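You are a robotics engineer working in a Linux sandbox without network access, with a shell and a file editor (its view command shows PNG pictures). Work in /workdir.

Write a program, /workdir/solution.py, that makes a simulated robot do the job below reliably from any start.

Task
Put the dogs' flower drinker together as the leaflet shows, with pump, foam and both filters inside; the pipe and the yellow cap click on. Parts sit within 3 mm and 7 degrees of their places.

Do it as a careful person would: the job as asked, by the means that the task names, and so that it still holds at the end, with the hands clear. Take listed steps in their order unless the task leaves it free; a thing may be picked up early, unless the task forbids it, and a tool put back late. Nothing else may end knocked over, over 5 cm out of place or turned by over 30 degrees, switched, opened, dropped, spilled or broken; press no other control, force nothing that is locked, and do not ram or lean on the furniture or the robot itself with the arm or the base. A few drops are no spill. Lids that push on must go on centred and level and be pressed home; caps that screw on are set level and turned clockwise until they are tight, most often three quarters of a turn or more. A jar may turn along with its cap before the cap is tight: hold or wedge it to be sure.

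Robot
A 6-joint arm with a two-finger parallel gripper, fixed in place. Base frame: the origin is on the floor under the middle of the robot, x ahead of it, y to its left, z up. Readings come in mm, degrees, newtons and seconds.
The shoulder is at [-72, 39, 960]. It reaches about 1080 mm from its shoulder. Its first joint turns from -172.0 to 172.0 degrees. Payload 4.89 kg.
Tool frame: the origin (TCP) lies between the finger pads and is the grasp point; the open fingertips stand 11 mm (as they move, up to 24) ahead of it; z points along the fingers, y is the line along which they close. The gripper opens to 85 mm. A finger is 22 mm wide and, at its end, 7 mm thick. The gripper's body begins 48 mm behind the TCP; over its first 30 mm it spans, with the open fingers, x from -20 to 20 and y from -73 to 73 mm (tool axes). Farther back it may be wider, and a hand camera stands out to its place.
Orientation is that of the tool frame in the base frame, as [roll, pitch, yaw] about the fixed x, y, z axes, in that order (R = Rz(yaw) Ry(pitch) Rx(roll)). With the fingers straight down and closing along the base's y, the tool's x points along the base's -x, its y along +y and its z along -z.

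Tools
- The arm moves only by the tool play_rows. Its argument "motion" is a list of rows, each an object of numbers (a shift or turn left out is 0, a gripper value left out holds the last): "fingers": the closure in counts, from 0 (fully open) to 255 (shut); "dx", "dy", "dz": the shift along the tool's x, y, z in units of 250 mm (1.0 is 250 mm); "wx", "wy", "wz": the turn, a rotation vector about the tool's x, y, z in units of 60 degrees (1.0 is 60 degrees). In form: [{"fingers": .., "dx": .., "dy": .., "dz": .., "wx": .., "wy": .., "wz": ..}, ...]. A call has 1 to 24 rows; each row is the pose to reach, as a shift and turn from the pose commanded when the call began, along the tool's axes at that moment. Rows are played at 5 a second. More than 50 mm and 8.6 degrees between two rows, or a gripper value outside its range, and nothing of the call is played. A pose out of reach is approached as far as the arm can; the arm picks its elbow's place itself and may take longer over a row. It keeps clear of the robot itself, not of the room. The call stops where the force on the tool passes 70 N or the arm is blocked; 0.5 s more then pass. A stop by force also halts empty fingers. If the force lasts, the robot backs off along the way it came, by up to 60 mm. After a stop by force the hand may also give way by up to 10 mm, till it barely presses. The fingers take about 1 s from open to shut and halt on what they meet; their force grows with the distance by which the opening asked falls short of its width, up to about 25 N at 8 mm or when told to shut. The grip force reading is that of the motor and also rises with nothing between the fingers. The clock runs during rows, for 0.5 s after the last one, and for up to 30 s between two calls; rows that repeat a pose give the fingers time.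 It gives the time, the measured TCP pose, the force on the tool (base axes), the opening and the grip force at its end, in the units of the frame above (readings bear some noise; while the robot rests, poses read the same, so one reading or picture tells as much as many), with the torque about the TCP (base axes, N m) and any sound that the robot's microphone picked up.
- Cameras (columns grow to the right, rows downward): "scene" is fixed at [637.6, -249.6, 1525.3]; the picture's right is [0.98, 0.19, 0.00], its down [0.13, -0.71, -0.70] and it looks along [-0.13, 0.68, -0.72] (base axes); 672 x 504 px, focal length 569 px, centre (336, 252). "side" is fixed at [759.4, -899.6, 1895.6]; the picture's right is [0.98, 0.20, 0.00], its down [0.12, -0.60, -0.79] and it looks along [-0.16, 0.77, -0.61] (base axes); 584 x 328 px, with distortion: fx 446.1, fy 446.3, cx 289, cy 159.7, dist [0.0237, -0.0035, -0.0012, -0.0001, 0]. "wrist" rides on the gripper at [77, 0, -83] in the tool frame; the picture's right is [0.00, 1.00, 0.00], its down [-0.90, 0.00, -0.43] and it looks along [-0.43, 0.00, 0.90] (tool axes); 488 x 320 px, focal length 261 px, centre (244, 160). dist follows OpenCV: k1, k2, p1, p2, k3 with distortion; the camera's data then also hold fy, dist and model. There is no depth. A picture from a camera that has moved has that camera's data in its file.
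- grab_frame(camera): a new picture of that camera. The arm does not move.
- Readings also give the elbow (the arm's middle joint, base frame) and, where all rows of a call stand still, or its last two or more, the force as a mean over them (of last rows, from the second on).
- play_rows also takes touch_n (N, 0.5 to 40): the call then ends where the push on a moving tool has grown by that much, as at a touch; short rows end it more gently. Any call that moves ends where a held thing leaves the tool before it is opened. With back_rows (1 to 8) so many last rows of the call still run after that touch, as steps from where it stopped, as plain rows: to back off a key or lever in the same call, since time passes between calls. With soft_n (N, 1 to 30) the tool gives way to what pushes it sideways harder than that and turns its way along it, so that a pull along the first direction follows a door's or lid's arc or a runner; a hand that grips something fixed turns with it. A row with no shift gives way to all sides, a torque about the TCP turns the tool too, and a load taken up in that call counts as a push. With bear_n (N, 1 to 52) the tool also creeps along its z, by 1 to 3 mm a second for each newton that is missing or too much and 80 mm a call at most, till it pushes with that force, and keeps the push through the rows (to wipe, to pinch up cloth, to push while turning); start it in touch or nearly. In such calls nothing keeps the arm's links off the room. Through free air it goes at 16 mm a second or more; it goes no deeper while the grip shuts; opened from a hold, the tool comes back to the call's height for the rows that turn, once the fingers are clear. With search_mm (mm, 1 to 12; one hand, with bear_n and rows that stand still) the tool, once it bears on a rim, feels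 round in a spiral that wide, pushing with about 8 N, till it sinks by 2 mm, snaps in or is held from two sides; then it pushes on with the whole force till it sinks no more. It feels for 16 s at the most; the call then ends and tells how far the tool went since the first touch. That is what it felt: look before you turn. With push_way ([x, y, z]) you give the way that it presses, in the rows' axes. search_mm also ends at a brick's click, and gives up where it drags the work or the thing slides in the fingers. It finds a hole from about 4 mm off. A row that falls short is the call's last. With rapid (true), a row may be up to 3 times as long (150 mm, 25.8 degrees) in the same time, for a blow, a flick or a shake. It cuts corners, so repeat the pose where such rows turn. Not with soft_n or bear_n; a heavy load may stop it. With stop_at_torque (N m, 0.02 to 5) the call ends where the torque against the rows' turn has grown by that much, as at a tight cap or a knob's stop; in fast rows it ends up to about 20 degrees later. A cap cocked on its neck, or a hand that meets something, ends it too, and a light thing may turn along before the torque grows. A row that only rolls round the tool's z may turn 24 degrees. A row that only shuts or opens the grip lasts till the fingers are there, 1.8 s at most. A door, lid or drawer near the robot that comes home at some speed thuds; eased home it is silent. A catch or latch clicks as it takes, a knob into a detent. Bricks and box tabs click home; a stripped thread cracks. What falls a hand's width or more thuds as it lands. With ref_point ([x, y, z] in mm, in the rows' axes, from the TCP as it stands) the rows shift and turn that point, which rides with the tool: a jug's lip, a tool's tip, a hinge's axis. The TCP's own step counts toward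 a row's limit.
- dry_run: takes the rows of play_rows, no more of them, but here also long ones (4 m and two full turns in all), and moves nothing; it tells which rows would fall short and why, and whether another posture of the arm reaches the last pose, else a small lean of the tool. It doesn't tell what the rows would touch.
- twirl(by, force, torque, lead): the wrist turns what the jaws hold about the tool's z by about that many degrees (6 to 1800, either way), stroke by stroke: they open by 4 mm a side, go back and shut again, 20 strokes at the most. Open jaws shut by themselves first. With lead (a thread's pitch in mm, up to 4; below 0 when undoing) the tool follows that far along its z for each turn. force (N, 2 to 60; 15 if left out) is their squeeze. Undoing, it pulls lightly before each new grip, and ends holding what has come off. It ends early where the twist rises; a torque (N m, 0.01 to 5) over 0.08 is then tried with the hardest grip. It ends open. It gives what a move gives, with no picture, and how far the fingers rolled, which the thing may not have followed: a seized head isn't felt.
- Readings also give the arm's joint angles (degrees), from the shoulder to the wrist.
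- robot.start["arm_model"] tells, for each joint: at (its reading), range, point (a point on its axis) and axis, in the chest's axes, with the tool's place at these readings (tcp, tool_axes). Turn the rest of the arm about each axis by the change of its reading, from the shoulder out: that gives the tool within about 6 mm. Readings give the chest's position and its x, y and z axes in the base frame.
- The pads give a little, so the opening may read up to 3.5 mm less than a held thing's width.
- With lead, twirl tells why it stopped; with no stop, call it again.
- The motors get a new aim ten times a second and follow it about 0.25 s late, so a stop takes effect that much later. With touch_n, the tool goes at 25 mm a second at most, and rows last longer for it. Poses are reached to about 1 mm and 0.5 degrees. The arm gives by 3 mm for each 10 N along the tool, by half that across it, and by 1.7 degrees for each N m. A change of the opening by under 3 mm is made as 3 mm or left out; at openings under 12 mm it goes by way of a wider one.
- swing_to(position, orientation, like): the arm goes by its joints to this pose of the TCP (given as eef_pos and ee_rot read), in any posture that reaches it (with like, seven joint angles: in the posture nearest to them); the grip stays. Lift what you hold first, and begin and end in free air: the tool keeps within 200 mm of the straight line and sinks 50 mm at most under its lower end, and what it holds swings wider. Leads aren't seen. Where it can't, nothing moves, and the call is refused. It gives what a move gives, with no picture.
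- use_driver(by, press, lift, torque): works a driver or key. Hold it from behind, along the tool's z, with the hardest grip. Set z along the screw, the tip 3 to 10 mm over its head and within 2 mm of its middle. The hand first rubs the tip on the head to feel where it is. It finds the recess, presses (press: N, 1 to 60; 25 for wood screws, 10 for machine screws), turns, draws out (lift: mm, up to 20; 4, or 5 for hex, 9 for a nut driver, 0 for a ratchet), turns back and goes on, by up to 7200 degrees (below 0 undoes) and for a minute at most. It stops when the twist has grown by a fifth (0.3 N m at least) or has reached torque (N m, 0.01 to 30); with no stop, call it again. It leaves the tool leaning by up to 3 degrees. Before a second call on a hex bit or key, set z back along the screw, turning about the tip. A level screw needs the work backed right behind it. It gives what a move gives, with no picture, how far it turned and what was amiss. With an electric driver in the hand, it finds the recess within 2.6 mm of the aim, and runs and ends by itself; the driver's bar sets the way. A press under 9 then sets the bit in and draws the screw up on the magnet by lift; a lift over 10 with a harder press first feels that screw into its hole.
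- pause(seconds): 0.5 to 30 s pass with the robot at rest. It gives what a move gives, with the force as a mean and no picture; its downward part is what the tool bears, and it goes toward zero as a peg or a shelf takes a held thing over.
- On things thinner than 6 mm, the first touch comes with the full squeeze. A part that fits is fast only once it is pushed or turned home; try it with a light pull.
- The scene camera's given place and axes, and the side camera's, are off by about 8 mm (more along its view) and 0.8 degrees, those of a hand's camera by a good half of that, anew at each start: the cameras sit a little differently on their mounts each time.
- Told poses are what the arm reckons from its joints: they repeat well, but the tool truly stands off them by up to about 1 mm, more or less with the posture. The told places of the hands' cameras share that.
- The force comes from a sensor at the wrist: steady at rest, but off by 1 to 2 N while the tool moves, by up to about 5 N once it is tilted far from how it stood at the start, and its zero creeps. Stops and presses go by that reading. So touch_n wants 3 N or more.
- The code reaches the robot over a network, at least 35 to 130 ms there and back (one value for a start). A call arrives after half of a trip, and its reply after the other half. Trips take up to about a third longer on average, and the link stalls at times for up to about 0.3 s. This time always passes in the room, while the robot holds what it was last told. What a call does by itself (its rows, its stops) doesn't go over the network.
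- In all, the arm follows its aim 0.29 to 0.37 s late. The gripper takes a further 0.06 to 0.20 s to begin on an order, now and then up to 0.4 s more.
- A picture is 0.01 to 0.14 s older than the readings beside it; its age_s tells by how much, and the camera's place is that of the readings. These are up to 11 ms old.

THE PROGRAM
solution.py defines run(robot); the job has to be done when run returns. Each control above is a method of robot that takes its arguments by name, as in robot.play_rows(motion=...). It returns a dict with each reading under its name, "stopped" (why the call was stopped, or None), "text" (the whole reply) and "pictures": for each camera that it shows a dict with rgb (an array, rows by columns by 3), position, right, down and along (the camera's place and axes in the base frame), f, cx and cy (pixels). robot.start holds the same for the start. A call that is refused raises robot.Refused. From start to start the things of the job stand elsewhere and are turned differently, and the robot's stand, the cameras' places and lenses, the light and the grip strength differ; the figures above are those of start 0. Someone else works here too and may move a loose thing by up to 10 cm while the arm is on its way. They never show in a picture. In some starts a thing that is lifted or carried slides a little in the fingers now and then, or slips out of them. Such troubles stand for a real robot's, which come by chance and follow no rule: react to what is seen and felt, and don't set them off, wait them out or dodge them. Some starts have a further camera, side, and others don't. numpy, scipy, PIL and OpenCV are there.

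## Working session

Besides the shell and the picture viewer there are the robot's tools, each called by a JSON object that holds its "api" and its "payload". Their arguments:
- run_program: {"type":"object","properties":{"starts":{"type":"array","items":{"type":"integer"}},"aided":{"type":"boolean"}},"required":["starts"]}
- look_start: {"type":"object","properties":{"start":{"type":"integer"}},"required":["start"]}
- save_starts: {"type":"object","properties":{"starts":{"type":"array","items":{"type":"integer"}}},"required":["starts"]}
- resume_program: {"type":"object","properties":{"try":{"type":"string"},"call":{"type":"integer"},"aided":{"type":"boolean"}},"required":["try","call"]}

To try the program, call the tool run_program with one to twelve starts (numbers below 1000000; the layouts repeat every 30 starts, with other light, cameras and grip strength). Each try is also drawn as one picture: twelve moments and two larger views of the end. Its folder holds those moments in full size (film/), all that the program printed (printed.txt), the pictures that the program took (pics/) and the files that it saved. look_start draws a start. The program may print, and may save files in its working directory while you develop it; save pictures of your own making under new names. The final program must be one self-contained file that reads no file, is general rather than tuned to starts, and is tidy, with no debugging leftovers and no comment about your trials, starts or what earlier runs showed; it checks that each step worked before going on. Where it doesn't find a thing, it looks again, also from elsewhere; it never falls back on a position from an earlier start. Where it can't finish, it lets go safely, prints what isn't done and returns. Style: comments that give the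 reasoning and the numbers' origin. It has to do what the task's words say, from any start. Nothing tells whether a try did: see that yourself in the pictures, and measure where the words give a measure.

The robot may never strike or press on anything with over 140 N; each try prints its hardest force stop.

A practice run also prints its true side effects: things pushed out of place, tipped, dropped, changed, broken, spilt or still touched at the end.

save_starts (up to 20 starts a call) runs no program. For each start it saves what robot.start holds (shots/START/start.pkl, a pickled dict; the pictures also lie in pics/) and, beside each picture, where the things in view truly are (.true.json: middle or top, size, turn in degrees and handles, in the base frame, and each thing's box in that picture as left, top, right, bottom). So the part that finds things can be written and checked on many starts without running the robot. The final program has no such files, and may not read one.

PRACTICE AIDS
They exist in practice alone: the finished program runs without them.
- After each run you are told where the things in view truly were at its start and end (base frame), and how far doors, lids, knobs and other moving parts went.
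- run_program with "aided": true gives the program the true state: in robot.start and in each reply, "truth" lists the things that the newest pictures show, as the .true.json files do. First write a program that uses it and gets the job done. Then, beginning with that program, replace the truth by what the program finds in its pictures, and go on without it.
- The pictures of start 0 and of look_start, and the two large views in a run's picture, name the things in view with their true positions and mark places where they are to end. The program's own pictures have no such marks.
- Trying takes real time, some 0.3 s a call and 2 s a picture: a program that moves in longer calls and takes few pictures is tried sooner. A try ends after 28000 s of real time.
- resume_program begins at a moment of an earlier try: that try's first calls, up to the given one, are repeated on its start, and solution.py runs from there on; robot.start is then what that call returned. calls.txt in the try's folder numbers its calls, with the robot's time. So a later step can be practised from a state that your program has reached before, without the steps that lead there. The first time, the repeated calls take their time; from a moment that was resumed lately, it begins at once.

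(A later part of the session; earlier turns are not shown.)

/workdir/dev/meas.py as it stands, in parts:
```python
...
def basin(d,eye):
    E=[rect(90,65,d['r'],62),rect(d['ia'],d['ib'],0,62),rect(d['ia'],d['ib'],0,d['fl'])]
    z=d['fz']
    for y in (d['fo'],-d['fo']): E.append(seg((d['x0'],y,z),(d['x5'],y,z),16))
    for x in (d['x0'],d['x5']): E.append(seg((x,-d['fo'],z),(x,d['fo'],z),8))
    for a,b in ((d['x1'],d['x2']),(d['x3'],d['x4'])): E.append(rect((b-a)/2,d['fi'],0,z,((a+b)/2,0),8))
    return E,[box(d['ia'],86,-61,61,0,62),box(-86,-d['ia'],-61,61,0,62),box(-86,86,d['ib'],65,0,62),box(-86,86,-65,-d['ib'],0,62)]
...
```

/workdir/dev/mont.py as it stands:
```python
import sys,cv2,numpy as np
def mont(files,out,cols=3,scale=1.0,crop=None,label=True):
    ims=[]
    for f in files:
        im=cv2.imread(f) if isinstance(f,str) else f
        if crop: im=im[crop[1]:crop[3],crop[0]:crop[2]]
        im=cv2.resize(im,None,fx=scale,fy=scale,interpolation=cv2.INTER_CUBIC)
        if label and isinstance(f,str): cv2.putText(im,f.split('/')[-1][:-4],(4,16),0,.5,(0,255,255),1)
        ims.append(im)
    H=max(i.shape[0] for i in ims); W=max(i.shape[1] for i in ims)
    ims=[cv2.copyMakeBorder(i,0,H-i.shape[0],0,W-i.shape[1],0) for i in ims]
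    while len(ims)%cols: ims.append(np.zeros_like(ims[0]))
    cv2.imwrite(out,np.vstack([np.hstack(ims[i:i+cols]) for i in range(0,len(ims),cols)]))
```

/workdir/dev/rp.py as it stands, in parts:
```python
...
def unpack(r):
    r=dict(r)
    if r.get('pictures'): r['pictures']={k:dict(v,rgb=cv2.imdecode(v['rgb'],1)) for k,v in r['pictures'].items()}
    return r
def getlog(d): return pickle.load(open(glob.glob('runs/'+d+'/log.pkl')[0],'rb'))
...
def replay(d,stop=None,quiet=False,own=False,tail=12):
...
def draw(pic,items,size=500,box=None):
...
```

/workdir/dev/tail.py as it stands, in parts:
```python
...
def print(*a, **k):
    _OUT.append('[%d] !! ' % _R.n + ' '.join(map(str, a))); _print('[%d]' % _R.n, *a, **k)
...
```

```bash
cd /workdir && cat src/60_bench.py
```

```text
# ------------------------------------------------------------------------------------------------
# The bench: what stands where, and how the robot finds that out
# ------------------------------------------------------------------------------------------------

class Part:
    def __init__(self, shape, x=0.0, z=0.0):
        self.shape, self.seat = shape, pose((x, 0, z))      # its place in the basin's frame
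        self.fitted = False
        self.T = None           # where it lies while it is loose, if that is known
        self.trace = None       # where it last was, seen or held


def rests(shape):
    """The ways a part may lie on a level floor, the usual one first."""
    if shape is PIPE:       # on its collar and its far end
        return [pose((0, 0, 8.8), pitch=93.2) @ pose((0, 0, -40))]
    return [np.eye(4)]


def levelled(shape, T, height):
    """The nearest pose in which a part rests on a level floor at that height."""
    rest = max(rests(shape), key=lambda R: R[2, :3] @ T[2, :3])
    turn = T[:3, :3] @ rest[:3, :3].T
    yaw = np.degrees(np.arctan2(turn[1, 0] - turn[0, 1], turn[0, 0] + turn[1, 1]))
    flat = pose((0, 0, height), yaw) @ rest
    return shifted(flat, (apply(T, shape.middle) - apply(flat, shape.middle)) * (1, 1, 0))


LEVEL = np.array([20, 20, 0.02, 0.01, 0.01, 10])    # a thing on a floor whose height is known
ROUGH = np.array([20, 20, 3, 1, 1, 10])             # on the table or in a tray
LEANING = np.array([20, 20, 3, 3, 3, 10])           # or on a tray's rim


class Bench:
    def __init__(self, robot, arm, parts):
        self.robot, self.arm, self.parts = robot, arm, parts
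        self.cameras = {name: Camera() for name in robot.start["pictures"]}
        self.basin, self.trays, self.rims, self.fixtures = None, [], [], []

    @property
    def table(self):
        return self.basin[2, 3]

    def place_of(self, part):
        return self.basin @ part.seat if part.fitted else part.T

    def things(self, but=None):
        """The solids of the basin and of all parts, but for one."""
        return [s for part in self.parts if part is not but and self.place_of(part) is not None
                for s in placed_solids(part.shape.solids, self.place_of(part))]

    def obstacles(self, but=None):
        return self.things(but) + self.rims + self.fixtures + [solid((0, 0, 1, self.table))]

    def floor(self, point):
        """The height of the table or tray under a point."""
        in_tray = any((abs(apply(inverse(T), point))[:2] < TRAY.size[:2] / 2).all() for T in self.trays)
        return self.table + TRAY_FLOOR * in_tray

    def summit(self):
        """The height of the drinker as far as it is built."""
        return self.table + max(p.seat[2, 3] + p.shape.size[2] for p in self.parts if p.fitted)

    def snap(self, name="wrist"):
        fingers = placed_solids(finger_solids(self.arm.opening), self.arm.T) if name == "wrist" else ()
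        return Picture(self.robot.grab_frame(camera=name)["pictures"][name], self.cameras[name], fingers)

    def view(self, point, distance, turn=0.0, lean=-22.0):
        """A hand picture of a point, from the pose nearest to the wanted one that is in reach and free."""
        heading, solids = self.arm.kinematics.azimuth(point) + turn, self.obstacles()
        body = np.vstack([fingertip_points(OPEN), body_points(OPEN)])
        changes = itertools.product((0, 30, 60, 120), (0, -30, 30, -60, 60, -turn), (0, 8, -8, 16, -16, 26, 38, 50))
        for farther, aside, more in sorted(changes, key=lambda c: c[0] + abs(c[1]) / 2 + 2 * abs(c[2])):
            T = hand((0, 0, 0), heading + aside, lean + more)
            T = shifted(T, point - apply(T, LENS + (distance + farther) * SIGHT))
            if clearance(apply(T, body), solids) > 25 and all(self.arm.reaches(raised(T, h), solids) for h in (0, 20)):
                self.arm.travel(T, solids, opening=OPEN)
                return self.snap()
        raise Failed("no view of that place is in reach")

    def balance(self, picture):
        """Takes out a camera's colour cast by the table top round the basin, whose beige is known."""
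        ring = apply(self.basin, oblong(115, 90, 0, spacing=20)[:, :3])
        ring = ring[picture.inside(picture.project(ring)) & ~hidden(ring, picture.place[:3, 3], self.things())]
        if len(ring):
            tone = np.log(picture.colours(ring) + 6)
            picture.camera.gain *= np.exp((0.01, 0, -0.13) - np.median(tone - tone[:, 1:2], 0))

    def find_basin(self):
        """The basin and the leaflet, to about 25 mm, by a fixed camera."""
        for name in [n for n in ("scene", "side") if n in self.cameras]:
            picture = self.snap(name)
            found = detect(picture, BASIN, pose((600, 400, 740)), 500, spread=np.array([20, 20, 10, 1, 1, 10]))
            if found and found[0].merit > 0.6:
                break
        else:
            raise Failed("the basin was not found")
        self.basin = pose(found[0].T[:3, 3], bearing(found[0].T[:3, 0]))
        self.balance(picture)
        azimuth = self.arm.kinematics.azimuth(self.basin[:3, 3])
        behind = pose(self.basin[:3, 3] + 260 * towards(azimuth), azimuth)
        found = detect(picture, LEAFLET, behind, 250, spread=np.array([30, 30, 5, 1, 1, 10]), swing=45)
        debug("leaflet", None, found[0] if found else None)
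        if found and found[0].support > 0.7:
            self.fixtures += placed_solids(LEAFLET.solids, found[0].T)
        else:
            for aside in (-150, 150):
                self.fixtures += placed_solids(LEAFLET.solids, behind @ pose((-60, aside, 0)))

    def calibrate(self):
        """The hand camera's true mount and the basin's true place, from views all round the basin."""
        camera, pictures, matches = self.cameras["wrist"], [], []
        camera.correction = np.eye(4)
        free, tilted = np.array([50, 50, 20, 0.01, 0.01, 20]), np.array([20, 20, 10, 1, 1, 10])
        for turn, lean, distance in ((0, -15, 330), (90, -22, 210), (140, 0, 250), (0, 22, 210),
                                     (-90, -22, 210), (-140, 0, 250)):
            picture = self.view(apply(self.basin, BASIN.middle), distance, turn, lean)
            if pictures:
                found = detect(picture, BASIN, self.basin, 25, spread=tilted, swing=5, count=4)
            else:
                found = [s for rise in (-16, 0, 16)
                         for s in detect(picture, BASIN, raised(self.basin, rise), 150, spread=tilted, count=4)]
            best = max(found, key=lambda s: s.merit, default=Sighting(None))
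            debug("calibrate", self.parts[0], best)
            if best.merit < 0.6:
                raise Failed("the basin is not where it was")
            if not pictures:
                self.basin = pose(best.T[:3, 3], bearing(best.T[:3, 0]))
                self.balance(picture)
            pictures.append(picture)
            matches.append(match(picture, BASIN, best.T, (), 1.5))
            for scale in (5, 0.5):
                self.basin = adjust(matches, self.basin, self.basin, free, pose(self.basin[:3, 3]), scale, camera)
        whole = fit(BASIN, self.basin, pictures, free, reaches=(1.5, 1.5, 1.5), camera=camera)
        debug("calibrated", self.parts[0], whole, [round(fit(BASIN, whole.T, [p], reaches=()).support, 2) for p in pictures], to_twist(camera.correction))
        if min(fit(BASIN, whole.T, [p], reaches=()).support for p in pictures) < 0.7:
            raise Failed("the basin has moved between the views")
        self.basin = whole.T

    def lid(self):
        """The topmost of basin, pan and deck: its edges show where the drinker stands."""
        return [p for p in self.parts if p.fitted and p.shape in (BASIN, PAN, DECK)][-1]

    def follow(self, pictures, covers=(), guess=None):
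        """Brings the drinker's place up to date; False if the pictures show that it is not there."""
        lid = self.lid()
        place = self.place_of(lid) if guess is None else guess
        solids = [s for p in self.parts if p.fitted and p is not lid
                  for s in placed_solids(p.shape.solids, place @ inverse(lid.seat) @ p.seat)]
        sighting = fit(lid.shape, place, pictures, LEVEL, solids + list(covers), (4, 3, 2, 1.5))
        debug("follow", lid, sighting, to_twist(inverse(self.place_of(lid)) @ sighting.T))
        if sighting.share > 0.3 and sighting.support > 0.6:
            self.basin = sighting.T @ inverse(lid.seat)
        return sighting.support > 0.6 or sighting.share < 0.15

    def refind_drinker(self):
        """Looks for the drinker from farther and farther away, in case it has been moved."""
        lid = self.lid()
        for distance, turn in ((260, 0), (420, 0), (420, 90), (420, -90)):
            picture = self.view(self.place_of(lid)[:3, 3], distance, turn, -10)
            if self.follow([picture]):
                return
            for sighting in detect(picture, lid.shape, self.place_of(lid), 160, spread=LEVEL)[:1]:
                if self.follow([picture], guess=aligned(lid.shape, sighting.T, self.place_of(lid))):
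                    self.follow([self.view(self.place_of(lid)[:3, 3], 230)])
                    return
        raise Failed("the drinker was not found again")

    def plausible(self, part, sighting, picture):
        """No thing lies inside another, and only the pump's right end bears its label."""
        points = apply(sighting.T, np.vstack([part.shape.edges[:, :3], part.shape.middle]))
        return (clearance(points, self.things(part)) > -4
                and (part.shape is not PUMP or label_contrast(picture, sighting.T) > 1.45))

    def spot(self, part, picture, centre, radius):
        """The best sighting of a loose part within `radius` of a place."""
        guess = pose((*centre[:2], self.table + TRAY_FLOOR)) @ rests(part.shape)[0]
        found = detect(picture, part.shape, guess, radius, self.things(part), ROUGH, count=8)
        return next((s for s in found if self.plausible(part, s, picture)), Sighting(None))

    def beside(self, side):
        """About the middle of the tray to the basin's left (1) or right (-1)."""
        azimuth = self.arm.kinematics.azimuth(self.basin[:3, 3])
        return self.basin[:3, 3] + 300 * towards(azimuth + 90 * side) - 40 * towards(azimuth)

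    def survey(self):
        """Looks at the trays on both sides of the basin, and notes all parts that show."""
        centres = [self.beside(-1), self.beside(1)]
        pictures = [self.view(centre, 430, -20 * side, -15) for centre, side in zip(centres, (-1, 1))]
        for part in sorted(self.parts[1:], key=lambda p: -p.shape.size.prod()):
            best = max((self.spot(part, *view, 280) for view in zip(pictures, centres)), key=lambda s: s.merit)
            if best.merit > 0.6:
                part.T = best.T
            debug("survey", part, best)
        across = self.arm.kinematics.azimuth(self.basin[:3, 3]) - 90
        for picture, centre in zip(pictures, centres):
            found = detect(picture, TRAY, pose(centre, across), 180, self.things(), swing=45)
            if found and found[0].support > 0.5:
                self.trays.append(found[0].T)
                self.rims += placed_solids(TRAY.solids[:4] + [PEG] * (centre is centres[1]), found[0].T)
                self.fixtures += placed_solids(TRAY.solids[4:], found[0].T)
            debug("tray", None, found[0] if found else None)

    def close_look(self, part, rough):
        """A picture from straight above that confirms a loose part at or near a pose, or None."""
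        shape = part.shape
        part.trace = apply(rough, shape.middle)
        picture = self.view(part.trace, 170 + shape.reach / 2)
        found = detect(picture, shape, rough, 10, self.things(part), LEANING, swing=12, count=3)
        best = next((s for s in found if self.plausible(part, s, picture)), Sighting(None))
        if best.merit < 0.75:
            best = max(best, self.spot(part, picture, part.trace, 140), key=lambda s: s.merit)
        debug("close", part, best)
        part.T = best.T if best.merit > 0.6 else None
        return picture if best.merit > 0.6 else None

    def locate(self, part):
        """Finds a loose part: where it was, else round there, else all over the table. Returns a close picture."""
        picture = part.T is not None and self.close_look(part, part.T)
        if picture:
            return picture
        places = [self.beside(1), self.beside(-1), self.basin[:3, 3]]
        if part.trace is not None:
            trace = np.r_[part.trace[:2], self.table]
            places = [trace] + sorted(places, key=lambda place: np.linalg.norm(place - trace))
        for turn, place in itertools.product((0, 70, -70), places):
            best = self.spot(part, self.view(place, 380, turn, -10), place, 300)
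            debug("search", part, best)
            picture = best.merit > 0.45 and self.close_look(part, best.T)
            if picture:
                return picture
        raise Failed(f"the {part.shape.name} was not found")

    def settle(self, part, first, last):
        """Fixes a loose part's pose from two close pictures; the later one has the say on where it lies."""
        shape, things = part.shape, self.things(part)
        free = fit(shape, part.T, [first, last], LEANING, things, (4, 3, 2, 1.5))
        flat = levelled(shape, free.T, self.floor(free.T[:3, 3]))
        rested = mismatch(shape, flat, free.T) < 2.5 + 0.04 * shape.reach
        sighting = fit(shape, flat if rested else free.T, [last], LEVEL, things, (4, 3, 2, 1.5))
        debug("settle", part, sighting, "free %.2f" % free.support, to_twist(inverse(flat) @ free.T), rested)
        if sighting.merit < 0.5:
            raise Failed(f"the {shape.name} has moved")
        part.T = aligned(shape, sighting.T, part.T)
```

```bash
cd /workdir && cat src/70_fitter.py dev/tail.py dev/rp.py dev/build.sh
```

```text
# ------------------------------------------------------------------------------------------------
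# Taking and fitting parts
# ------------------------------------------------------------------------------------------------

class Grasp:
    """A way to hold a part: the tool's pose in the part's frame, with the fingertips' middle at `tips`."""

    def __init__(self, tips, heading, lean, width, cost=0.0, frame=np.eye(4), play=5.0):
        self.width, self.cost = width, cost
        self.gape = width + 2 * play        # the opening when the fingers come down or let go
        self.T = frame @ hand(tips, heading, lean) @ pose((0, 0, -tip_ahead(width)))


def grasps(shape):
    if shape is PIPE:
        # A hand that leans by 45 degrees over the lying pipe leans the other way when the pipe stands.
        # The pads' lowest corners, 11 mm off their middle, come 5.5 mm under the pipe's axis.
        flat = inverse(pose(pitch=90))
        slanted = [Grasp((along, 0, 11 * np.sin(np.radians(lean)) - 5.5), 0, -lean, 14,
                         abs(lean - 45) / 3 + abs(along - 48) / 3, flat)
                   for lean in (45, 37, 53) for along in (48, 40, 56)]
        upright = [Grasp((along, 0, -depth), heading, 3, width, cost, flat, 3.5) for heading in (0, 180)
                   for along, depth, width, cost in ((36, 5, 14, 10), (56, 4.5, 14, 15), (6, 7, 20.8, 15),
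                                                     (6, 1.5, 20.8, 30), (-1, 1.5, 20.8, 35), (13, 1.5, 20.8, 35))]
        return slanted + upright
    around = range(0, 360, 15)
    # Headings, width, height of the fingertips over the part's underside, cost.
    kinds = {PUMP: [((0, 180), 36, 12.5, 0)], FOAM: [((0, 180), 36, 12.5, 0)],
             PAN: [(around, 32, 22, 0)], DECK: [(around, 44, 7, 0)],
             FILTER: [((0, 180), 50, 6, 0), ((0, 180), 50, 9, 10), ((90, 270), 40, 6, 20), ((90, 270), 40, 9, 25)],
             RING: [(np.arange(22.5, 360, 45), 55.5, 2.5, 0)], CAP: [(around, 23.2, 3, 0)]}[shape]
    return [Grasp((0, 0, low + 11 * abs(np.sin(np.radians(lean)))), heading, lean, width,
                  cost + abs(lean) + 6 * (5 - play), play=play)
            for headings, width, low, cost in kinds for heading in headings
            for lean in (0, 10, -10, 20, -20) for play in (5, 2.5)]


class Hold:
    """A part in the fingers."""

    def __init__(self, part, grasp, T, opening):
        self.part, self.grasp, self.opening = part, grasp, opening
        self.T = T              # its pose in the tool frame
        self.origin = part.T    # where it was taken from

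    @property
    def points(self):
        return apply(self.T, self.part.shape.edges[::3, :3])


SLID = np.array([6, 1, 6, 1, 8, 1])         # how a part may shift in the fingers, in the tool's axes
UNMOVED = np.array([1, 1, 0.5, 0.3, 0.3, 0.3])


class Fitter:
    def __init__(self, arm, bench):
        self.arm, self.bench, self.hold = arm, bench, None
        self.grasps = {part.shape: grasps(part.shape) for part in bench.parts[1:]}

    def room(self, T, grasp, solids):
        """The room round the opened hand at a pose and just above it; the hand's body wants 3 mm more."""
        tips = np.vstack([fingertip_points(grasp.width), fingertip_points(grasp.gape)])
        return min(min(clearance(apply(raised(T, rise), tips), solids, 5),
                       clearance(apply(raised(T, rise), body_points(grasp.gape)), solids, 8) - 3)
                   for rise in (0, 15, 45))

    def awkward(self, T):
        """The camera is best on the robot's side of the hand."""
        return abs(wrap(hand_angles(T)[0] - self.arm.kinematics.azimuth(T[:3, 3]))) / 30

    def usable(self, T, grasp, solids):
        return (T[2, 2] < -0.45 and self.room(T, grasp, solids) > 0.2
                and all(self.arm.reaches(raised(T, rise), solids) for rise in (0, 100)))

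    def options(self, part, lying):
        """The grasps that work on a part that lies so, the best first."""
        solids, things = self.bench.obstacles(part), self.bench.things(part)
        tight = []
        for grasp in sorted(self.grasps[part.shape], key=lambda g: g.cost + self.awkward(lying @ g.T)):
            if self.usable(lying @ grasp.T, grasp, solids):
                if self.room(lying @ grasp.T, grasp, things) > 2:
                    yield grasp
                else:
                    tight.append(grasp)
        yield from tight

    def drop(self, part, grasp):
        """How far over its seat a part is let go: a filter ends flush, so the fingers cannot follow it down."""
        if part.shape is not FILTER:
            return 0.0
        return FILTER.size[2] + 1 - apply(grasp.T, fingertip_points(grasp.width))[:, 2].min()

    def seat_for(self, part, grasp):
        """The handiest of the like poses in which a part may sit that suits a grasp, in the basin's frame."""
        basin, solids = raised(self.bench.basin, self.drop(part, grasp)), self.bench.obstacles(part)
        seats = [part.seat @ pose(yaw=yaw) for yaw in range(0, 360, part.shape.symmetry or 15)]
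        seats.sort(key=lambda seat: self.awkward(basin @ seat @ grasp.T))
        return next((seat for seat in seats if self.usable(basin @ seat @ grasp.T, grasp, solids)), None)

    def direct(self, part, lying):
        """The best grasp that works both where the part lies and at its seat, or None."""
        return next((g for g in self.options(part, lying) if self.seat_for(part, g) is not None), None)

    def free_places(self, part, near):
        """Poses in the trays in which a part lies clear of everything, the nearest first."""
        bench, shape = self.bench, part.shape
        solids = bench.things(part) + bench.rims
        spots = [apply(tray, (x, y, TRAY_FLOOR)) for tray in bench.trays
                 for x in range(-90, 91, 30) for y in range(-105, 106, 30)]
        for spot in sorted(spots, key=lambda spot: np.linalg.norm(spot - near)):
            for turn in (140, -140, 110, -110, 70, -70, 30, -30):
                T = pose(spot, self.arm.kinematics.azimuth(spot) + turn) @ rests(shape)[0]
                footprint = apply(T, skin(*np.c_[shape.middle - shape.size / 2, shape.middle + shape.size / 2].ravel(), 10))
                if clearance(footprint * (1, 1, 0) + (0, 0, spot[2] + 3), solids) > min(22, 1000 / shape.reach):
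                    yield T

    def detour(self, part):
        """A grasp for the part as it lies, and a free place to put it from where it can go to its seat."""
        solids = self.bench.obstacles(part)
        for grasp in itertools.islice(self.options(part, part.T), 4):
            for T in itertools.islice(self.free_places(part, part.T[:3, 3]), 60):
                if self.usable(T @ grasp.T, grasp, solids) and self.direct(part, T):
                    return grasp, T
        raise Failed(f"the {part.shape.name} lies where no grasp works")

    def take(self, part, grasp, first):
        """Grips a part and lifts it. `first` is an earlier close picture of it."""
        arm, bench, shape = self.arm, self.bench, part.shape
        hover = 45 + shape.size[2] * (shape is not PIPE)
        arm.travel(raised(part.T @ grasp.T, hover), bench.obstacles(), opening=OPEN)
        planned = part.T
        bench.settle(part, first, bench.snap())
        goal = part.T @ grasp.T
        if mismatch(shape, planned, part.T) > 8:
            raise Failed(f"the {shape.name} has moved")
        arm.move([raised(goal, hover - 8)] * 4, grasp.gape)
        if arm.lower(goal, 5):
            if arm.T[2, 3] > goal[2, 3] + 1.5:
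                raise Failed(f"the fingers met something at the {shape.name}")
            arm.rise(0.6)
        # The full squeeze comes 8 mm under a thing's width; the foam is only held lightly.
        arm.grip(grasp.width - (4 if shape is FOAM else 10))
        debug("grip", part, None, arm.opening, hand_angles(goal), arm.T[:3, 3] - goal[:3, 3])
        if not grasp.width - (6 if shape is FOAM else 4) < arm.opening < grasp.width + 2:
            raise Failed(f"the fingers missed the {shape.name}")
        self.hold = Hold(part, grasp, inverse(arm.T) @ part.T, arm.opening)
        part.T = None
        arm.rise(40)

    def inspect(self, picture):
        """Brings the held part's pose in the fingers up to date."""
        hold, tool = self.hold, self.arm.T
        shape = foam(self.arm.opening) if hold.part.shape is FOAM else hold.part.shape
        pads = tool @ pose((0, 0, 15))
        slid = fit(shape, tool @ hold.T, [picture], SLID, reaches=(8, 5, 3, 2, 1.5), frame=pads)
        firm = fit(shape, tool @ hold.T, [picture], UNMOVED, reaches=(4, 3, 2, 1.5), frame=pads)
        debug("held slid", hold.part, slid, to_twist(inverse(pads) @ slid.T @ inverse(tool @ hold.T) @ pads))
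        debug("held firm", hold.part, firm, to_twist(inverse(pads) @ firm.T @ inverse(tool @ hold.T) @ pads))
        best = firm if firm.support > slid.support - 0.2 else slid
        if best.support < 0.45:
            raise Failed(f"the {shape.name} does not lie in the fingers as it should")
        hold.T = inverse(tool) @ best.T

    def release(self, height):
        self.arm.grip(self.hold.grasp.gape)
        self.hold.part.trace, self.hold = self.arm.T[:3, 3], None
        self.arm.rise(height)

    def lay_down(self, place):
        arm, hold = self.arm, self.hold
        arm.travel(raised(place @ inverse(hold.T), 30), self.bench.obstacles(), hold.points)
        arm.lower(raised(place @ inverse(hold.T), -3), 3)
        hold.part.T = levelled(hold.part.shape, arm.T @ hold.T, self.bench.floor(place[:3, 3]))
        self.release(45)

    def put(self):
        """Carries the held part to its seat, feels it home and lets go."""
        arm, bench, hold = self.arm, self.bench, self.hold
        part, shape = hold.part, hold.part.shape
        seat, drop = self.seat_for(part, hold.grasp), self.drop(part, hold.grasp)
        hover = bench.summit() + 20 - (bench.basin @ seat)[2, 3]
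        arm.travel(raised(bench.basin @ seat @ inverse(hold.T), hover), bench.obstacles(), hold.points)
        picture = bench.snap()
        self.inspect(picture)
        if not bench.follow([picture], placed_solids(shape.solids, arm.T @ hold.T)):
            raise Failed("the drinker has been moved")
        goal = raised(bench.basin @ seat @ inverse(hold.T), drop)
        arm.move(arm.line(arm.aim, raised(goal, hover - drop - 8)))
        arm.heard = ""
        stopped = arm.lower(raised(goal, -4), 6)
        off = lambda: to_twist(inverse(bench.basin @ seat) @ arm.T @ hold.T)  # debug(
        debug("down", part, None, stopped and stopped[18:50], off(), arm.lift, arm.heard)
        clicks = shape in (PIPE, CAP)
        if clicks and arm.T[2, 3] < goal[2, 3] + 15:
            arm.press(25, 2.5)
            debug("push", part, None, off(), arm.lift, arm.heard)
        for _ in range(2):
            if "snap" in arm.heard if clicks else arm.T[2, 3] < goal[2, 3] + 2.5:
                break
            arm.press(30 if clicks else 9, 1, search_mm=4)
            debug("search", part, None, off(), arm.lift, arm.heard, _R.log[-1][2]["text"][-200:])
            arm.lower(raised(arm.aim, goal[2, 3] - 4 - arm.T[2, 3]), 6)
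        if not ("snap" in arm.heard if clicks else arm.T[2, 3] < goal[2, 3] + 2.5):
            arm.rise(hover - (arm.T[2, 3] - goal[2, 3]))
            raise Failed(f"the {shape.name} did not go home")
        self.release(hover)

    def seated(self, part):
        """Whether two pictures show the part in its seat."""
        bench, shape = self.bench, part.shape
        part.T = bench.basin @ part.seat
        pictures = [bench.snap(), bench.view(apply(part.T, shape.middle), 200)]
        if shape not in (PAN, DECK):
            bench.follow(pictures, placed_solids(shape.solids, part.T))
        seat = bench.basin @ part.seat
        sighting = fit(shape, seat, pictures, LEANING, bench.things(part), (5, 3, 2, 1.5))
        part.T = aligned(shape, sighting.T, seat)
        distance, angle = gap(seat @ pose(shape.middle), part.T @ pose(shape.middle))
        debug("seated", part, sighting, to_twist(inverse(seat) @ part.T))
        return sighting.merit > 0.5 and distance < 2.5 and angle < 5

    def recover(self):
        """Leaves the hand empty and clear, whatever went wrong."""
        arm, hold = self.arm, self.hold
        if hold and arm.opening > hold.opening - 4:
            self.lay_down(hold.origin)
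        else:
            if hold:
                hold.part.trace, self.hold = arm.T[:3, 3], None
            arm.grip(min(OPEN, arm.opening + 8))
            arm.rise(40)

    def install(self, part):
        for _ in range(6):
            try:
                first = self.bench.locate(part)
                if part.shape is PIPE:
                    part.T = aligned(PIPE, part.T, pose(yaw=bearing(part.T[:3, 2]), pitch=90))
                grasp = self.direct(part, part.T)
                grasp, place = (grasp, None) if grasp else self.detour(part)
                self.take(part, grasp, first)
                if place is not None:
                    self.lay_down(place)
                    continue
                self.put()
                if self.seated(part):
                    part.fitted = True
                    return
                print(f"The {part.shape.name} does not sit right.")
            except Failed as failure:
                print(f"At the {part.shape.name}: {failure}.")
                self.recover()
                self.bench.refind_drinker()
        raise Failed(f"the {part.shape.name} could not be fitted")


def run(robot):
    parts = [Part(BASIN), Part(FOAM, FOAM_X, FLOOR), Part(PUMP, PUMP_X, FLOOR), Part(PIPE, 0, 38), Part(PAN, 0, 54),
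             Part(FILTER, -FILTER_X, 60), Part(FILTER, FILTER_X, 60), Part(DECK, 0, 74), Part(RING, 0, 96),
             Part(CAP, 0, 110)]
    parts[0].fitted = True
    arm = Arm(robot)
    bench = Bench(robot, arm, parts)
    fitter = Fitter(arm, bench)
    bench.find_basin()
    for _ in range(3):
        try:
            bench.calibrate()
            break
        except Failed as failure:
            print(f"While looking at the basin: {failure}.")
    bench.survey()
    for part in parts[1:]:
        fitter.install(part)
    print("DONE")


# ---- development only ----
import pickle, time, traceback, os
np.set_printoptions(suppress=True, precision=1, linewidth=200)
_NAMES = {'drinker pump': PUMP, 'filter foam': FOAM, 'filter pan': PAN, 'charcoal filter': FILTER, 'drinking deck': DECK, 'daisy ring': RING, 'riser pipe': PIPE, 'spout cap': CAP, 'drinker parts tray': TRAY, 'drinker basin': BASIN}
_R = None
_OUT = []
_print = print
def print(*a, **k):
    _OUT.append('[%d] !! ' % _R.n + ' '.join(map(str, a))); _print('[%d]' % _R.n, *a, **k)
def debug(what, part, s, *more):
    out = '[%d] %s %s' % (_R.n, what, part.shape.name if part else '')
    if s is not None and s.T is not None:
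        out += ' m%.2f s%.2f c%.2f v%.2f' % (s.merit, s.support, s.colour, s.share)
        if part is not None:
            c = apply(s.T, part.shape.middle); out += ' at %s' % c
            ts = [t for t in _R.truth or [] if _NAMES.get(t['name']) is part.shape]
            if ts:
                t = min(ts, key=lambda t: np.linalg.norm(c - t['centre'])); out += ' err %s tilt %d/%.0f' % (c - t['centre'], t['tilt'], tilt(s.T))
    _OUT.append(' '.join(map(str, (out, *more))))
def _pack(r):
    r = dict(r)
    if r.get('pictures'):
        r['pictures'] = {k: dict(v, rgb=cv2.imencode('.png', np.asarray(v['rgb']))[1]) for k, v in r['pictures'].items()}
    return r
class _Logger:
    def __init__(s, robot):
        s.r, s.start, s.Refused, s.n = robot, robot.start, robot.Refused, 0
        s.log, s.truth = [('start', {}, _pack(robot.start))], robot.start.get('truth')
    def __getattr__(s, name):
        def call(**k):
            s.n += 1
            try: r = getattr(s.r, name)(**k)
            except s.Refused as e:
                s.log.append((name, k, {'refused': str(e)})); raise
            s.log.append((name, k, _pack(r)))
            if r.get('stopped') and 'as much as was asked' not in r['stopped'] or r.get('heard'): _OUT.append('[%d] >> %s | %s' % (s.n, r.get('stopped'), r.get('heard')))
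            if r.get('truth') and name == 'grab_frame': s.truth = r['truth']
            return r
        return call
_run = run
def run(robot):
    global _R
    _R = _Logger(robot); t = time.process_time()
    try: _run(_R)
    except Exception: print(traceback.format_exc()[-700:])
    print('cpu %.0f calls %d' % (time.process_time() - t, _R.n))
    open('debug.txt', 'w').write('\n'.join(_OUT) + '\n')
    pickle.dump(_R.log, open('log.pkl', 'wb'))
"""offline replay: from rp import *; g=replay('runs/007_start16')"""
import pickle,sys,glob,cv2,numpy as np
sys.path[:0]=['dev','.']
from mont import mont
class End(BaseException): pass
def unpack(r):
    r=dict(r)
    if r.get('pictures'): r['pictures']={k:dict(v,rgb=cv2.imdecode(v['rgb'],1)) for k,v in r['pictures'].items()}
    return r
def getlog(d): return pickle.load(open(glob.glob('runs/'+d+'/log.pkl')[0],'rb'))
class Fake:
    offline=True
    class Refused(Exception): pass
    def __init__(s,d,stop=None): s.L=getlog(d); s.start=unpack(s.L[0][2]); s.i=0; s.stop=stop or len(s.L)
    def __getattr__(s,name):
        def call(**k):
            s.i+=1
            if s.i>=s.stop: raise End('end')
            n,kk,r=s.L[s.i]
            if n!=name: raise End('diverged at %d: %s vs %s'%(s.i,name,n))
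            if 'refused' in r: raise s.Refused(r['refused'])
            return unpack(r)
        return call
def source(d=None):
    return ''.join(open(f).read() for f in sorted(glob.glob('src/*.py'))+['dev/tail.py']) if d is None else open(glob.glob('runs/'+d+'/solution.py')[0]).read()
def replay(d,stop=None,quiet=False,own=False,tail=12):
    g={'__name__':'sol'}; src=source(d if own else None); open('/tmp/sol.py','w').write(src); exec(compile(src,'/tmp/sol.py','exec'),g)
    if quiet: g['debug']=lambda *a:None
    g['_R']=g['_Logger'](Fake(d,stop)); loc={}
    try: g['_run'](g['_R'])
    except BaseException as e:
        print('->',repr(e)); tb=e.__traceback__
        if not isinstance(e,(End,g['Failed'])): import traceback; traceback.print_exc()
        while tb: loc.update(tb.tb_frame.f_locals if tb.tb_frame.f_code.co_name not in('call','replay') else {}); tb=tb.tb_next
    if not quiet: print('\n'.join(g['_OUT'][-tail:]))
    g['print']=print
    return {**g,**loc}
def draw(pic,items,size=500,box=None):
    U=[pic.edges_of(sh,T)[1] for sh,T in items]; u=np.vstack(U) if U else np.zeros((0,2))
    lo,hi=(u.min(0)-12,u.max(0)+12) if box is None and len(u) else (np.zeros(2),pic.extent)
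    k=size/(hi-lo).max()
    im=cv2.warpAffine(pic.rgb[...,::-1].copy(),np.array([[k,0,-k*lo[0]],[0,k,-k*lo[1]]],float),tuple(((hi-lo)*k).astype(int)),flags=cv2.INTER_CUBIC).clip(0,255).astype(np.uint8)
    for u,c in zip(U,[(0,0,255),(0,255,255),(255,0,255),(0,255,0)]*9):
        for a in (u-lo)*k: cv2.circle(im,tuple((a*16).astype(int)),14,c,-1,cv2.LINE_AA,4)
    return im
cd /workdir; cat src/*.py dev/tail.py > solution.py; python3 -c "import ast;ast.parse(open('solution.py').read())"
```

```bash
cd /workdir && grep -n "filter" runs/011_start16/debug.txt | cut -c1-220; echo; grep -n "filter" runs/011_start29/debug.txt | cut -c1-220 | head -30; cat dev/mont.py; ls runs/011_start16; cat shots/16/pics/*scene*.true.json | head -c 2500
```

```text
15:[17] survey filter m0.97 s0.97 c0.96 v1.00 at [716.9 296.8 748.4] err [ 0.9  2.8 -2.6] tilt 0/0
16:[17] survey filter m0.95 s0.95 c1.00 v1.00 at [730.2 216.3 750.8] err [ 0.2  1.3 -0.2] tilt 0/0
70:[107] close filter m0.93 s0.93 c1.00 v1.00 at [715.5 295.1 751.5] err [-0.5  1.1  0.5] tilt 0/1
71:[109] settle filter m0.92 s0.92 c0.98 v1.00 at [715.8 295.4 750.5] err [-0.2  1.4 -0.5] tilt 0/0 free 0.88 [-0.1 -0.1  0.1 -0.6  0.6  0. ] True
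72:[112] grip filter 50.0 [-54.7  -0.    0. ] [-0.2 -0.6  0.5]
73:[115] held slid filter m0.77 s0.77 c1.00 v0.82 at [556.3 417.7 885.1] err [-0.7  0.7  0.1] tilt 0/2 [-0.5  0.6 -0.6 -0.1 -2.  -0.1]
74:[115] held firm filter m0.94 s0.94 c0.97 v0.82 at [556.9 418.  885. ] err [-0.1  1.  -0. ] tilt 0/0 [-1.4  0.6 -0.4  0.  -0.   0.1]
76:[117] down filter  the force on the tool changed b [ 0.5 -0.1  8.5 -0.1 -0.1  0.1] 1.7 
78:[122] seated filter m0.98 s0.98 c1.00 v1.00 at [555.2 417.2 807.2] err [-0.8  1.2  1.2] tilt 0/0 [-0.8  1.   0.7  0.2 -0.   0. ]
79:[124] close filter m0.95 s0.95 c1.00 v1.00 at [729.4 216.4 751. ] err [-0.6  1.4 -0. ] tilt 0/1
80:[126] settle filter m0.96 s0.96 c1.00 v1.00 at [729.8 216.8 750.5] err [-0.2  1.8 -0.5] tilt 0/0 free 0.90 [ 0.1 -0.1 -0.2 -0.9 -0.5  0. ] True
81:[129] grip filter 50.0 [-54.   0.   0.] [-0.1  0.3 -0.5]
82:[132] held slid filter m0.92 s0.92 c0.97 v0.82 at [653.3 449.5 881.9] err [-0.7  1.5 -0.1] tilt 2/2 [-2.   1.1  2.3  0.1  1.8  0.1]
83:[132] held firm filter m0.78 s0.78 c0.96 v0.82 at [651.4 449.  883.3] err [-2.6  1.   1.3] tilt 2/0 [ 0.1  1.2  0.8 -0.   0.1 -0. ]
85:[134] down filter  the force on the tool changed b [-0.8  0.7  8.4  0.   0.1 -0.1] 1.4 
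87:[139] seated filter m0.71 s0.71 c1.00 v1.00 at [650.4 447.6 811.3] err [-1.6  0.6  5.3] tilt 0/1 [-1.1  0.2  4.9  0.   1.  -0. ]
88:[139] !! The filter does not sit right.
89:[141] close filter m1.00 s1.00 c0.99 v1.00 at [650.6 447.2 815.3] err [-1.4  0.2  9.3] tilt 0/0
90:[143] settle filter m0.96 s0.96 c0.98 v0.83 at [648.8 447.1 812.8] err [-3.2  0.1  6.8] tilt 0/1 free 0.71 [ 0.1 -0.  66.3 -0.1 -0.7  0. ] False
91:[146] grip filter 40.0 [17.7  0.7 -0.1] [-0.5  0.5  0.7]
92:[146] !! At the filter: the fingers missed the filter.
94:[152] close filter m1.00 s1.00 c1.00 v1.00 at [651.  446.  815.4] err [-2.   1.   9.4] tilt 0/1
95:[154] settle filter m0.92 s0.92 c0.95 v0.85 at [647.9 445.6 814.8] err [-5.1  0.6  8.8] tilt 0/2 free 0.85 [ 0.1  0.3 68.3  2.1 -1.  -0. ] False
96:[157] grip filter 40.0 [18.   1.   2.1] [ 0.3  0.2 -0.3]
97:[157] !! At the filter: the fingers missed the filter.
99:[163] close filter m0.99 s0.99 c1.00 v1.00 at [650.8 446.1 815.5] err [-2.2  1.1  9.5] tilt 0/2
100:[165] settle filter m0.96 s0.96 c0.94 v0.85 at [648.6 445.6 814.1] err [-4.4  0.6  8.1] tilt 0/3 free 0.91 [ 0.2  0.3 67.6  2.3 -1.8  0. ] False
101:[168] grip filter 40.5 [18.   1.8  2.3] [ 0.2 -0.6  0.5]
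102:[168] !! At the filter: the fingers missed the filter.
104:[174] close filter m1.00 s1.00 c1.00 v1.00 at [650.9 446.1 815.5] err [-1.1  0.1  9.5] tilt 0/2
105:[176] settle filter m0.92 s0.92 c0.92 v0.86 at [647.6 445.1 815. ] err [-4.4 -0.9  9. ] tilt 0/2 free 0.85 [ 0.1  0.1 68.5  1.2 -1.1  0. ] False
106:[179] grip filter 40.5 [17.7  1.1  1.2] [ 0.  -0.1 -0.2]
107:[179] !! At the filter: the fingers missed the filter.
109:[185] close filter m1.00 s1.00 c1.00 v1.00 at [651.3 446.  815.5] err [-0.7  0.   9.5] tilt 0/2
110:[187] settle filter m0.94 s0.94 c1.00 v0.83 at [648.8 445.7 813.6] err [-3.2 -0.3  7.6] tilt 0/2 free 0.84 [ 0.1  0.2 67.1  1.3 -1.1  0. ] False
111:[190] grip filter 40.5 [17.9  1.1  1.3] [ 0.5 -0.1  0.4]
112:[190] !! At the filter: the fingers missed the filter.
123:<run_path>.Failed: the filter could not be fitted

15:[17] survey filter m1.00 s1.00 c0.92 v0.82 at [252.7 471.1 748.7] err [-400.3  348.1   -2.3] tilt 0/0
16:[17] survey filter m1.00 s1.00 c0.94 v1.00 at [691.8  74.2 749.6] err [ 1.8  0.2 -1.4] tilt 0/0
64:[94] close filter m0.30 s0.32 c0.97 v0.46 at [249.  584.  750.7] err [-404.   461.    -0.3] tilt 0/0
65:[96] search filter m0.49 s0.49 c0.90 v1.00 at [149.6 433.1 752.1] err [-503.4  310.1    1.1] tilt 0/0
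66:[98] close filter m0.40 s0.40 c0.98 v0.53 at [126.  322.5 749.8] err [-527.   199.5   -1.2] tilt 0/0
67:[100] search filter m0.57 s0.57 c0.81 v1.00 at [174.7 414.2 751.6] err [-478.3  291.2    0.6] tilt 0/0
68:[102] close filter m0.46 s0.46 c0.98 v0.71 at [157.1 315.5 751.4] err [-495.9  192.5    0.4] tilt 0/0
69:[104] search filter m0.99 s0.99 c0.91 v1.00 at [655.8 121.4 747.7] err [ 2.8 -1.6 -3.3] tilt 0/0
70:[106] close filter m0.96 s0.96 c0.99 v1.00 at [654.3 123.4 749.8] err [ 1.3  0.4 -1.2] tilt 0/1
71:[108] settle filter m0.95 s0.95 c0.73 v1.00 at [654.3 123.2 750.7] err [ 1.3  0.2 -0.3] tilt 0/0 free 0.98 [-0.2  0.1 -0.2  0.7  1.8 -0. ] True
72:[111] grip filter 50.5 [36.5 -0.  -0. ] [-0.4  0.4 -0.1]
73:[114] held slid filter m0.90 s0.90 c1.00 v0.85 at [582.6 238.7 884.4] err [ 0.6 -0.3 -0.6] tilt 0/1 [-0.3  0.8 -0.3 -0.  -0.6 -0.2]
74:[114] held firm filter m0.89 s0.89 c1.00 v0.85 at [582.6 238.7 884.5] err [ 0.6 -0.3 -0.5] tilt 0/0 [-0.3  0.8 -0.3  0.  -0.1 -0. ]
76:[116] down filter  the force on the tool changed b [-0.3  0.3  5.8  0.1 -0.1 -0.1] 0.9 
78:[121] seated filter m0.98 s0.98 c1.00 v1.00 at [581.8 238.  807.8] err [-0.2 -1.   1.8] tilt 0/2 [ 1.2  0.9  1.1 -0.3 -2.2 -0.2]
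79:[123] close filter m0.89 s0.89 c1.00 v1.00 at [690.7  74.3 750.6] err [ 0.7  0.3 -0.4] tilt 0/0
80:[125] settle filter m0.95 s0.95 c1.00 v1.00 at [690.5  74.3 750.7] err [ 0.5  0.3 -0.3] tilt 0/0 free 0.91 [ 0.1  0.  -0.3  0.2 -0.5 -0. ] True
81:[128] grip filter 49.9 [-50.3   0.    0. ] [ 0.3 -0.3  0.3]
82:[131] held slid filter m0.88 s0.88 c0.99 v0.83 at [496.1 287.  884.7] err [ 1.1 -0.  -0.3] tilt 0/0 [-1.3  0.7 -0.5 -0.  -0.3  0.2]
83:[131] held firm filter m0.87 s0.87 c0.99 v0.83 at [496.1 287.  884.6] err [ 1.1 -0.  -0.4] tilt 0/0 [-1.3  0.7 -0.4 -0.  -0.1  0.1]
85:[133] down filter  the force on the tool changed b [ 0.4 -0.   8.7  0.1 -0.1 -0.1] 0.7 
87:[138] seated filter m0.82 s0.82 c1.00 v1.00 at [494.8 286.6 812.2] err [-0.2  0.6  6.2] tilt 0/2 [ 1.4  0.   5.5 -0.2 -2.3  0.2]
88:[138] !! The filter does not sit right.
89:[140] close filter m0.98 s0.98 c0.94 v1.00 at [495.1 285.5 816.2] err [ 0.1 -0.5 10.2] tilt 0/1
90:[142] settle filter m0.93 s0.93 c0.98 v0.83 at [493.4 287.5 813.5] err [-1.6  1.5  7.5] tilt 0/1 free 0.63 [ 0.  -0.1 66.8 -0.7 -0.3  0. ] False
91:[145] grip filter 40.0 [-28.4  -0.3   0.7] [ 1.3 -0.1 -0.3]
92:[145] !! At the filter: the fingers missed the filter.
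94:[151] close filter m0.97 s0.97 c0.95 v1.00 at [494.9 285.8 816.1] err [-0.1 -0.2 10.1] tilt 0/0
95:[153] settle filter m0.96 s0.96 c0.95 v0.85 at [492.4 287.6 815.2] err [-2.6  1.6  9.2] tilt 0/2 free 0.87 [-0.1 -0.3 68.5 -2.2  0.6  0. ] False
96:[156] grip filter 40.0 [-28.2   0.6   2.2] [ 0.2  0.  -0.2]
import sys,cv2,numpy as np
def mont(files,out,cols=3,scale=1.0,crop=None,label=True):
    ims=[]
    for f in files:
        im=cv2.imread(f) if isinstance(f,str) else f
        if crop: im=im[crop[1]:crop[3],crop[0]:crop[2]]
        im=cv2.resize(im,None,fx=scale,fy=scale,interpolation=cv2.INTER_CUBIC)
        if label and isinstance(f,str): cv2.putText(im,f.split('/')[-1][:-4],(4,16),0,.5,(0,255,255),1)
        ims.append(im)
    H=max(i.shape[0] for i in ims); W=max(i.shape[1] for i in ims)
    ims=[cv2.copyMakeBorder(i,0,H-i.shape[0],0,W-i.shape[1],0) for i in ims]
    while len(ims)%cols: ims.append(np.zeros_like(ims[0]))
    cv2.imwrite(out,np.vstack([np.hstack(ims[i:i+cols]) for i in range(0,len(ims),cols)]))
calls.txt
debug.txt
film
film.png
log.pkl
pics
printed.txt
solution.py
{"time_s": 0.0, "things": [{"name": "drinker basin", "centre": [605.0, 431.0, 771.0], "size": [180.0, 130.0, 62.0], "yaw": 18.0, "tilt": 0, "foot_top_z": [740.0, 802.0], "box": [303, 215, 415, 300]}, {"name": "drinker pump", "centre": [279.0, 603.0, 764.0], "size": [48.0, 36.0, 40.0], "yaw": 2.0, "tilt": 0, "foot_top_z": [744.0, 784.0], "box": [199, 160, 230, 185]}, {"name": "filter foam", "centre": [376.0, 587.0, 759.0], "size": [40.0, 36.0, 30.0], "yaw": 79.0, "tilt": 0, "foot_top_z": [744.0, 774.0], "box": [244, 170, 272, 198]}, {"name": "filter pan", "centre": [420.0, 722.0, 760.0], "size": [180.0, 130.0, 33.0], "yaw": -32.0, "tilt": 0, "foot_top_z": [744.0, 777.0], "box": [249, 115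, 347, 180]}, {"name": "charcoal filter", "centre": [716.0, 294.0, 751.0], "size": [40.0, 50.0, 14.0], "yaw": -55.0, "tilt": 0, "foot_top_z": [744.0, 758.0], "box": [390, 323, 430, 357]}, {"name": "charcoal filter", "centre": [730.0, 215.0, 751.0], "size": [40.0, 50.0, 14.0], "yaw": -54.0, "tilt": 0, "foot_top_z": [744.0, 758.0], "box": [391, 367, 433, 404]}, {"name": "drinking deck", "centre": [885.0, 299.0, 755.0], "size": [180.0, 130.0, 22.0], "yaw": -54.0, "tilt": 0, "foot_top_z": [744.0, 766.0], "box": [456, 304, 587, 421]}, {"name": "daisy ring", "centre": [832.0, 168.0, 751.0], "size": [58.0, 58.0, 14.0], "yaw": -54.0, "tilt": 0, "foot_top_z": [744.0, 758.0], "box": [459, 409, 501, 447]}, {"name": "riser pipe", "centre": [430.0, 516.0, 753.0], "size": [21.0, 21.0, 80.0], "yaw": 49.0, "tilt": 93, "foot_top_z": [740.0, 766.0], "box": [254, 206, 294, 229]}, {"name": "spout cap", "centre": [809.0, 249.0, 752.0], "size": [23.0, 23.0, 17.0], "yaw": 31.0, "tilt": 0, "foot_top_z": [744.0, 761.0], "box": [459, 368, 475, 385]}]}
```

```bash
cd /workdir && export OMP_NUM_THREADS=1 && cat > dev/t11.py <<'E'
import sys; sys.path[:0]=['dev']
from rp import *
g=replay('011_start16',stop=141,own=True,tail=4)
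L=getlog('011_start16')
b=g['self'].bench if hasattr(g['self'],'bench') else g['self']
ims=[]
for i in (120,122,137,139):
    if L[i][0]!='grab_frame': print(i,L[i][0]); continue
    p=g['Picture'](unpack(L[i][2])['pictures']['wrist'],b.cameras['wrist'])
    F=g['FILTER']; x=-50.2 if i<130 else 50.2
    T=b.basin@g['pose']((x,0,60))
    ims.append(draw(p,[(F,T)],500))
mont(ims,'v/a.png',2)
E
python3 dev/t11.py
```

```text
[25] At the foam: a move was stopped in row 3: the held thing left the tool; the commanded pose is now the measured one.
[139] The filter does not sit right.
-> End('end')
[134] down filter  the force on the tool changed b [-0.8  0.7  8.4  0.   0.1 -0.1] 1.4 
[139] follow pan m0.95 s0.96 c0.70 v0.82 at [603.5 432.4 810. ] err [-1.5  1.4 -0. ] tilt 0/0 [-0.  -0.1  0.   0.  -0.  -0. ]
[139] seated filter m0.71 s0.71 c1.00 v1.00 at [650.4 447.6 811.3] err [-1.6  0.6  5.3] tilt 0/1 [-1.1  0.2  4.9  0.   1.  -0. ]
[139] !! The filter does not sit right.
```

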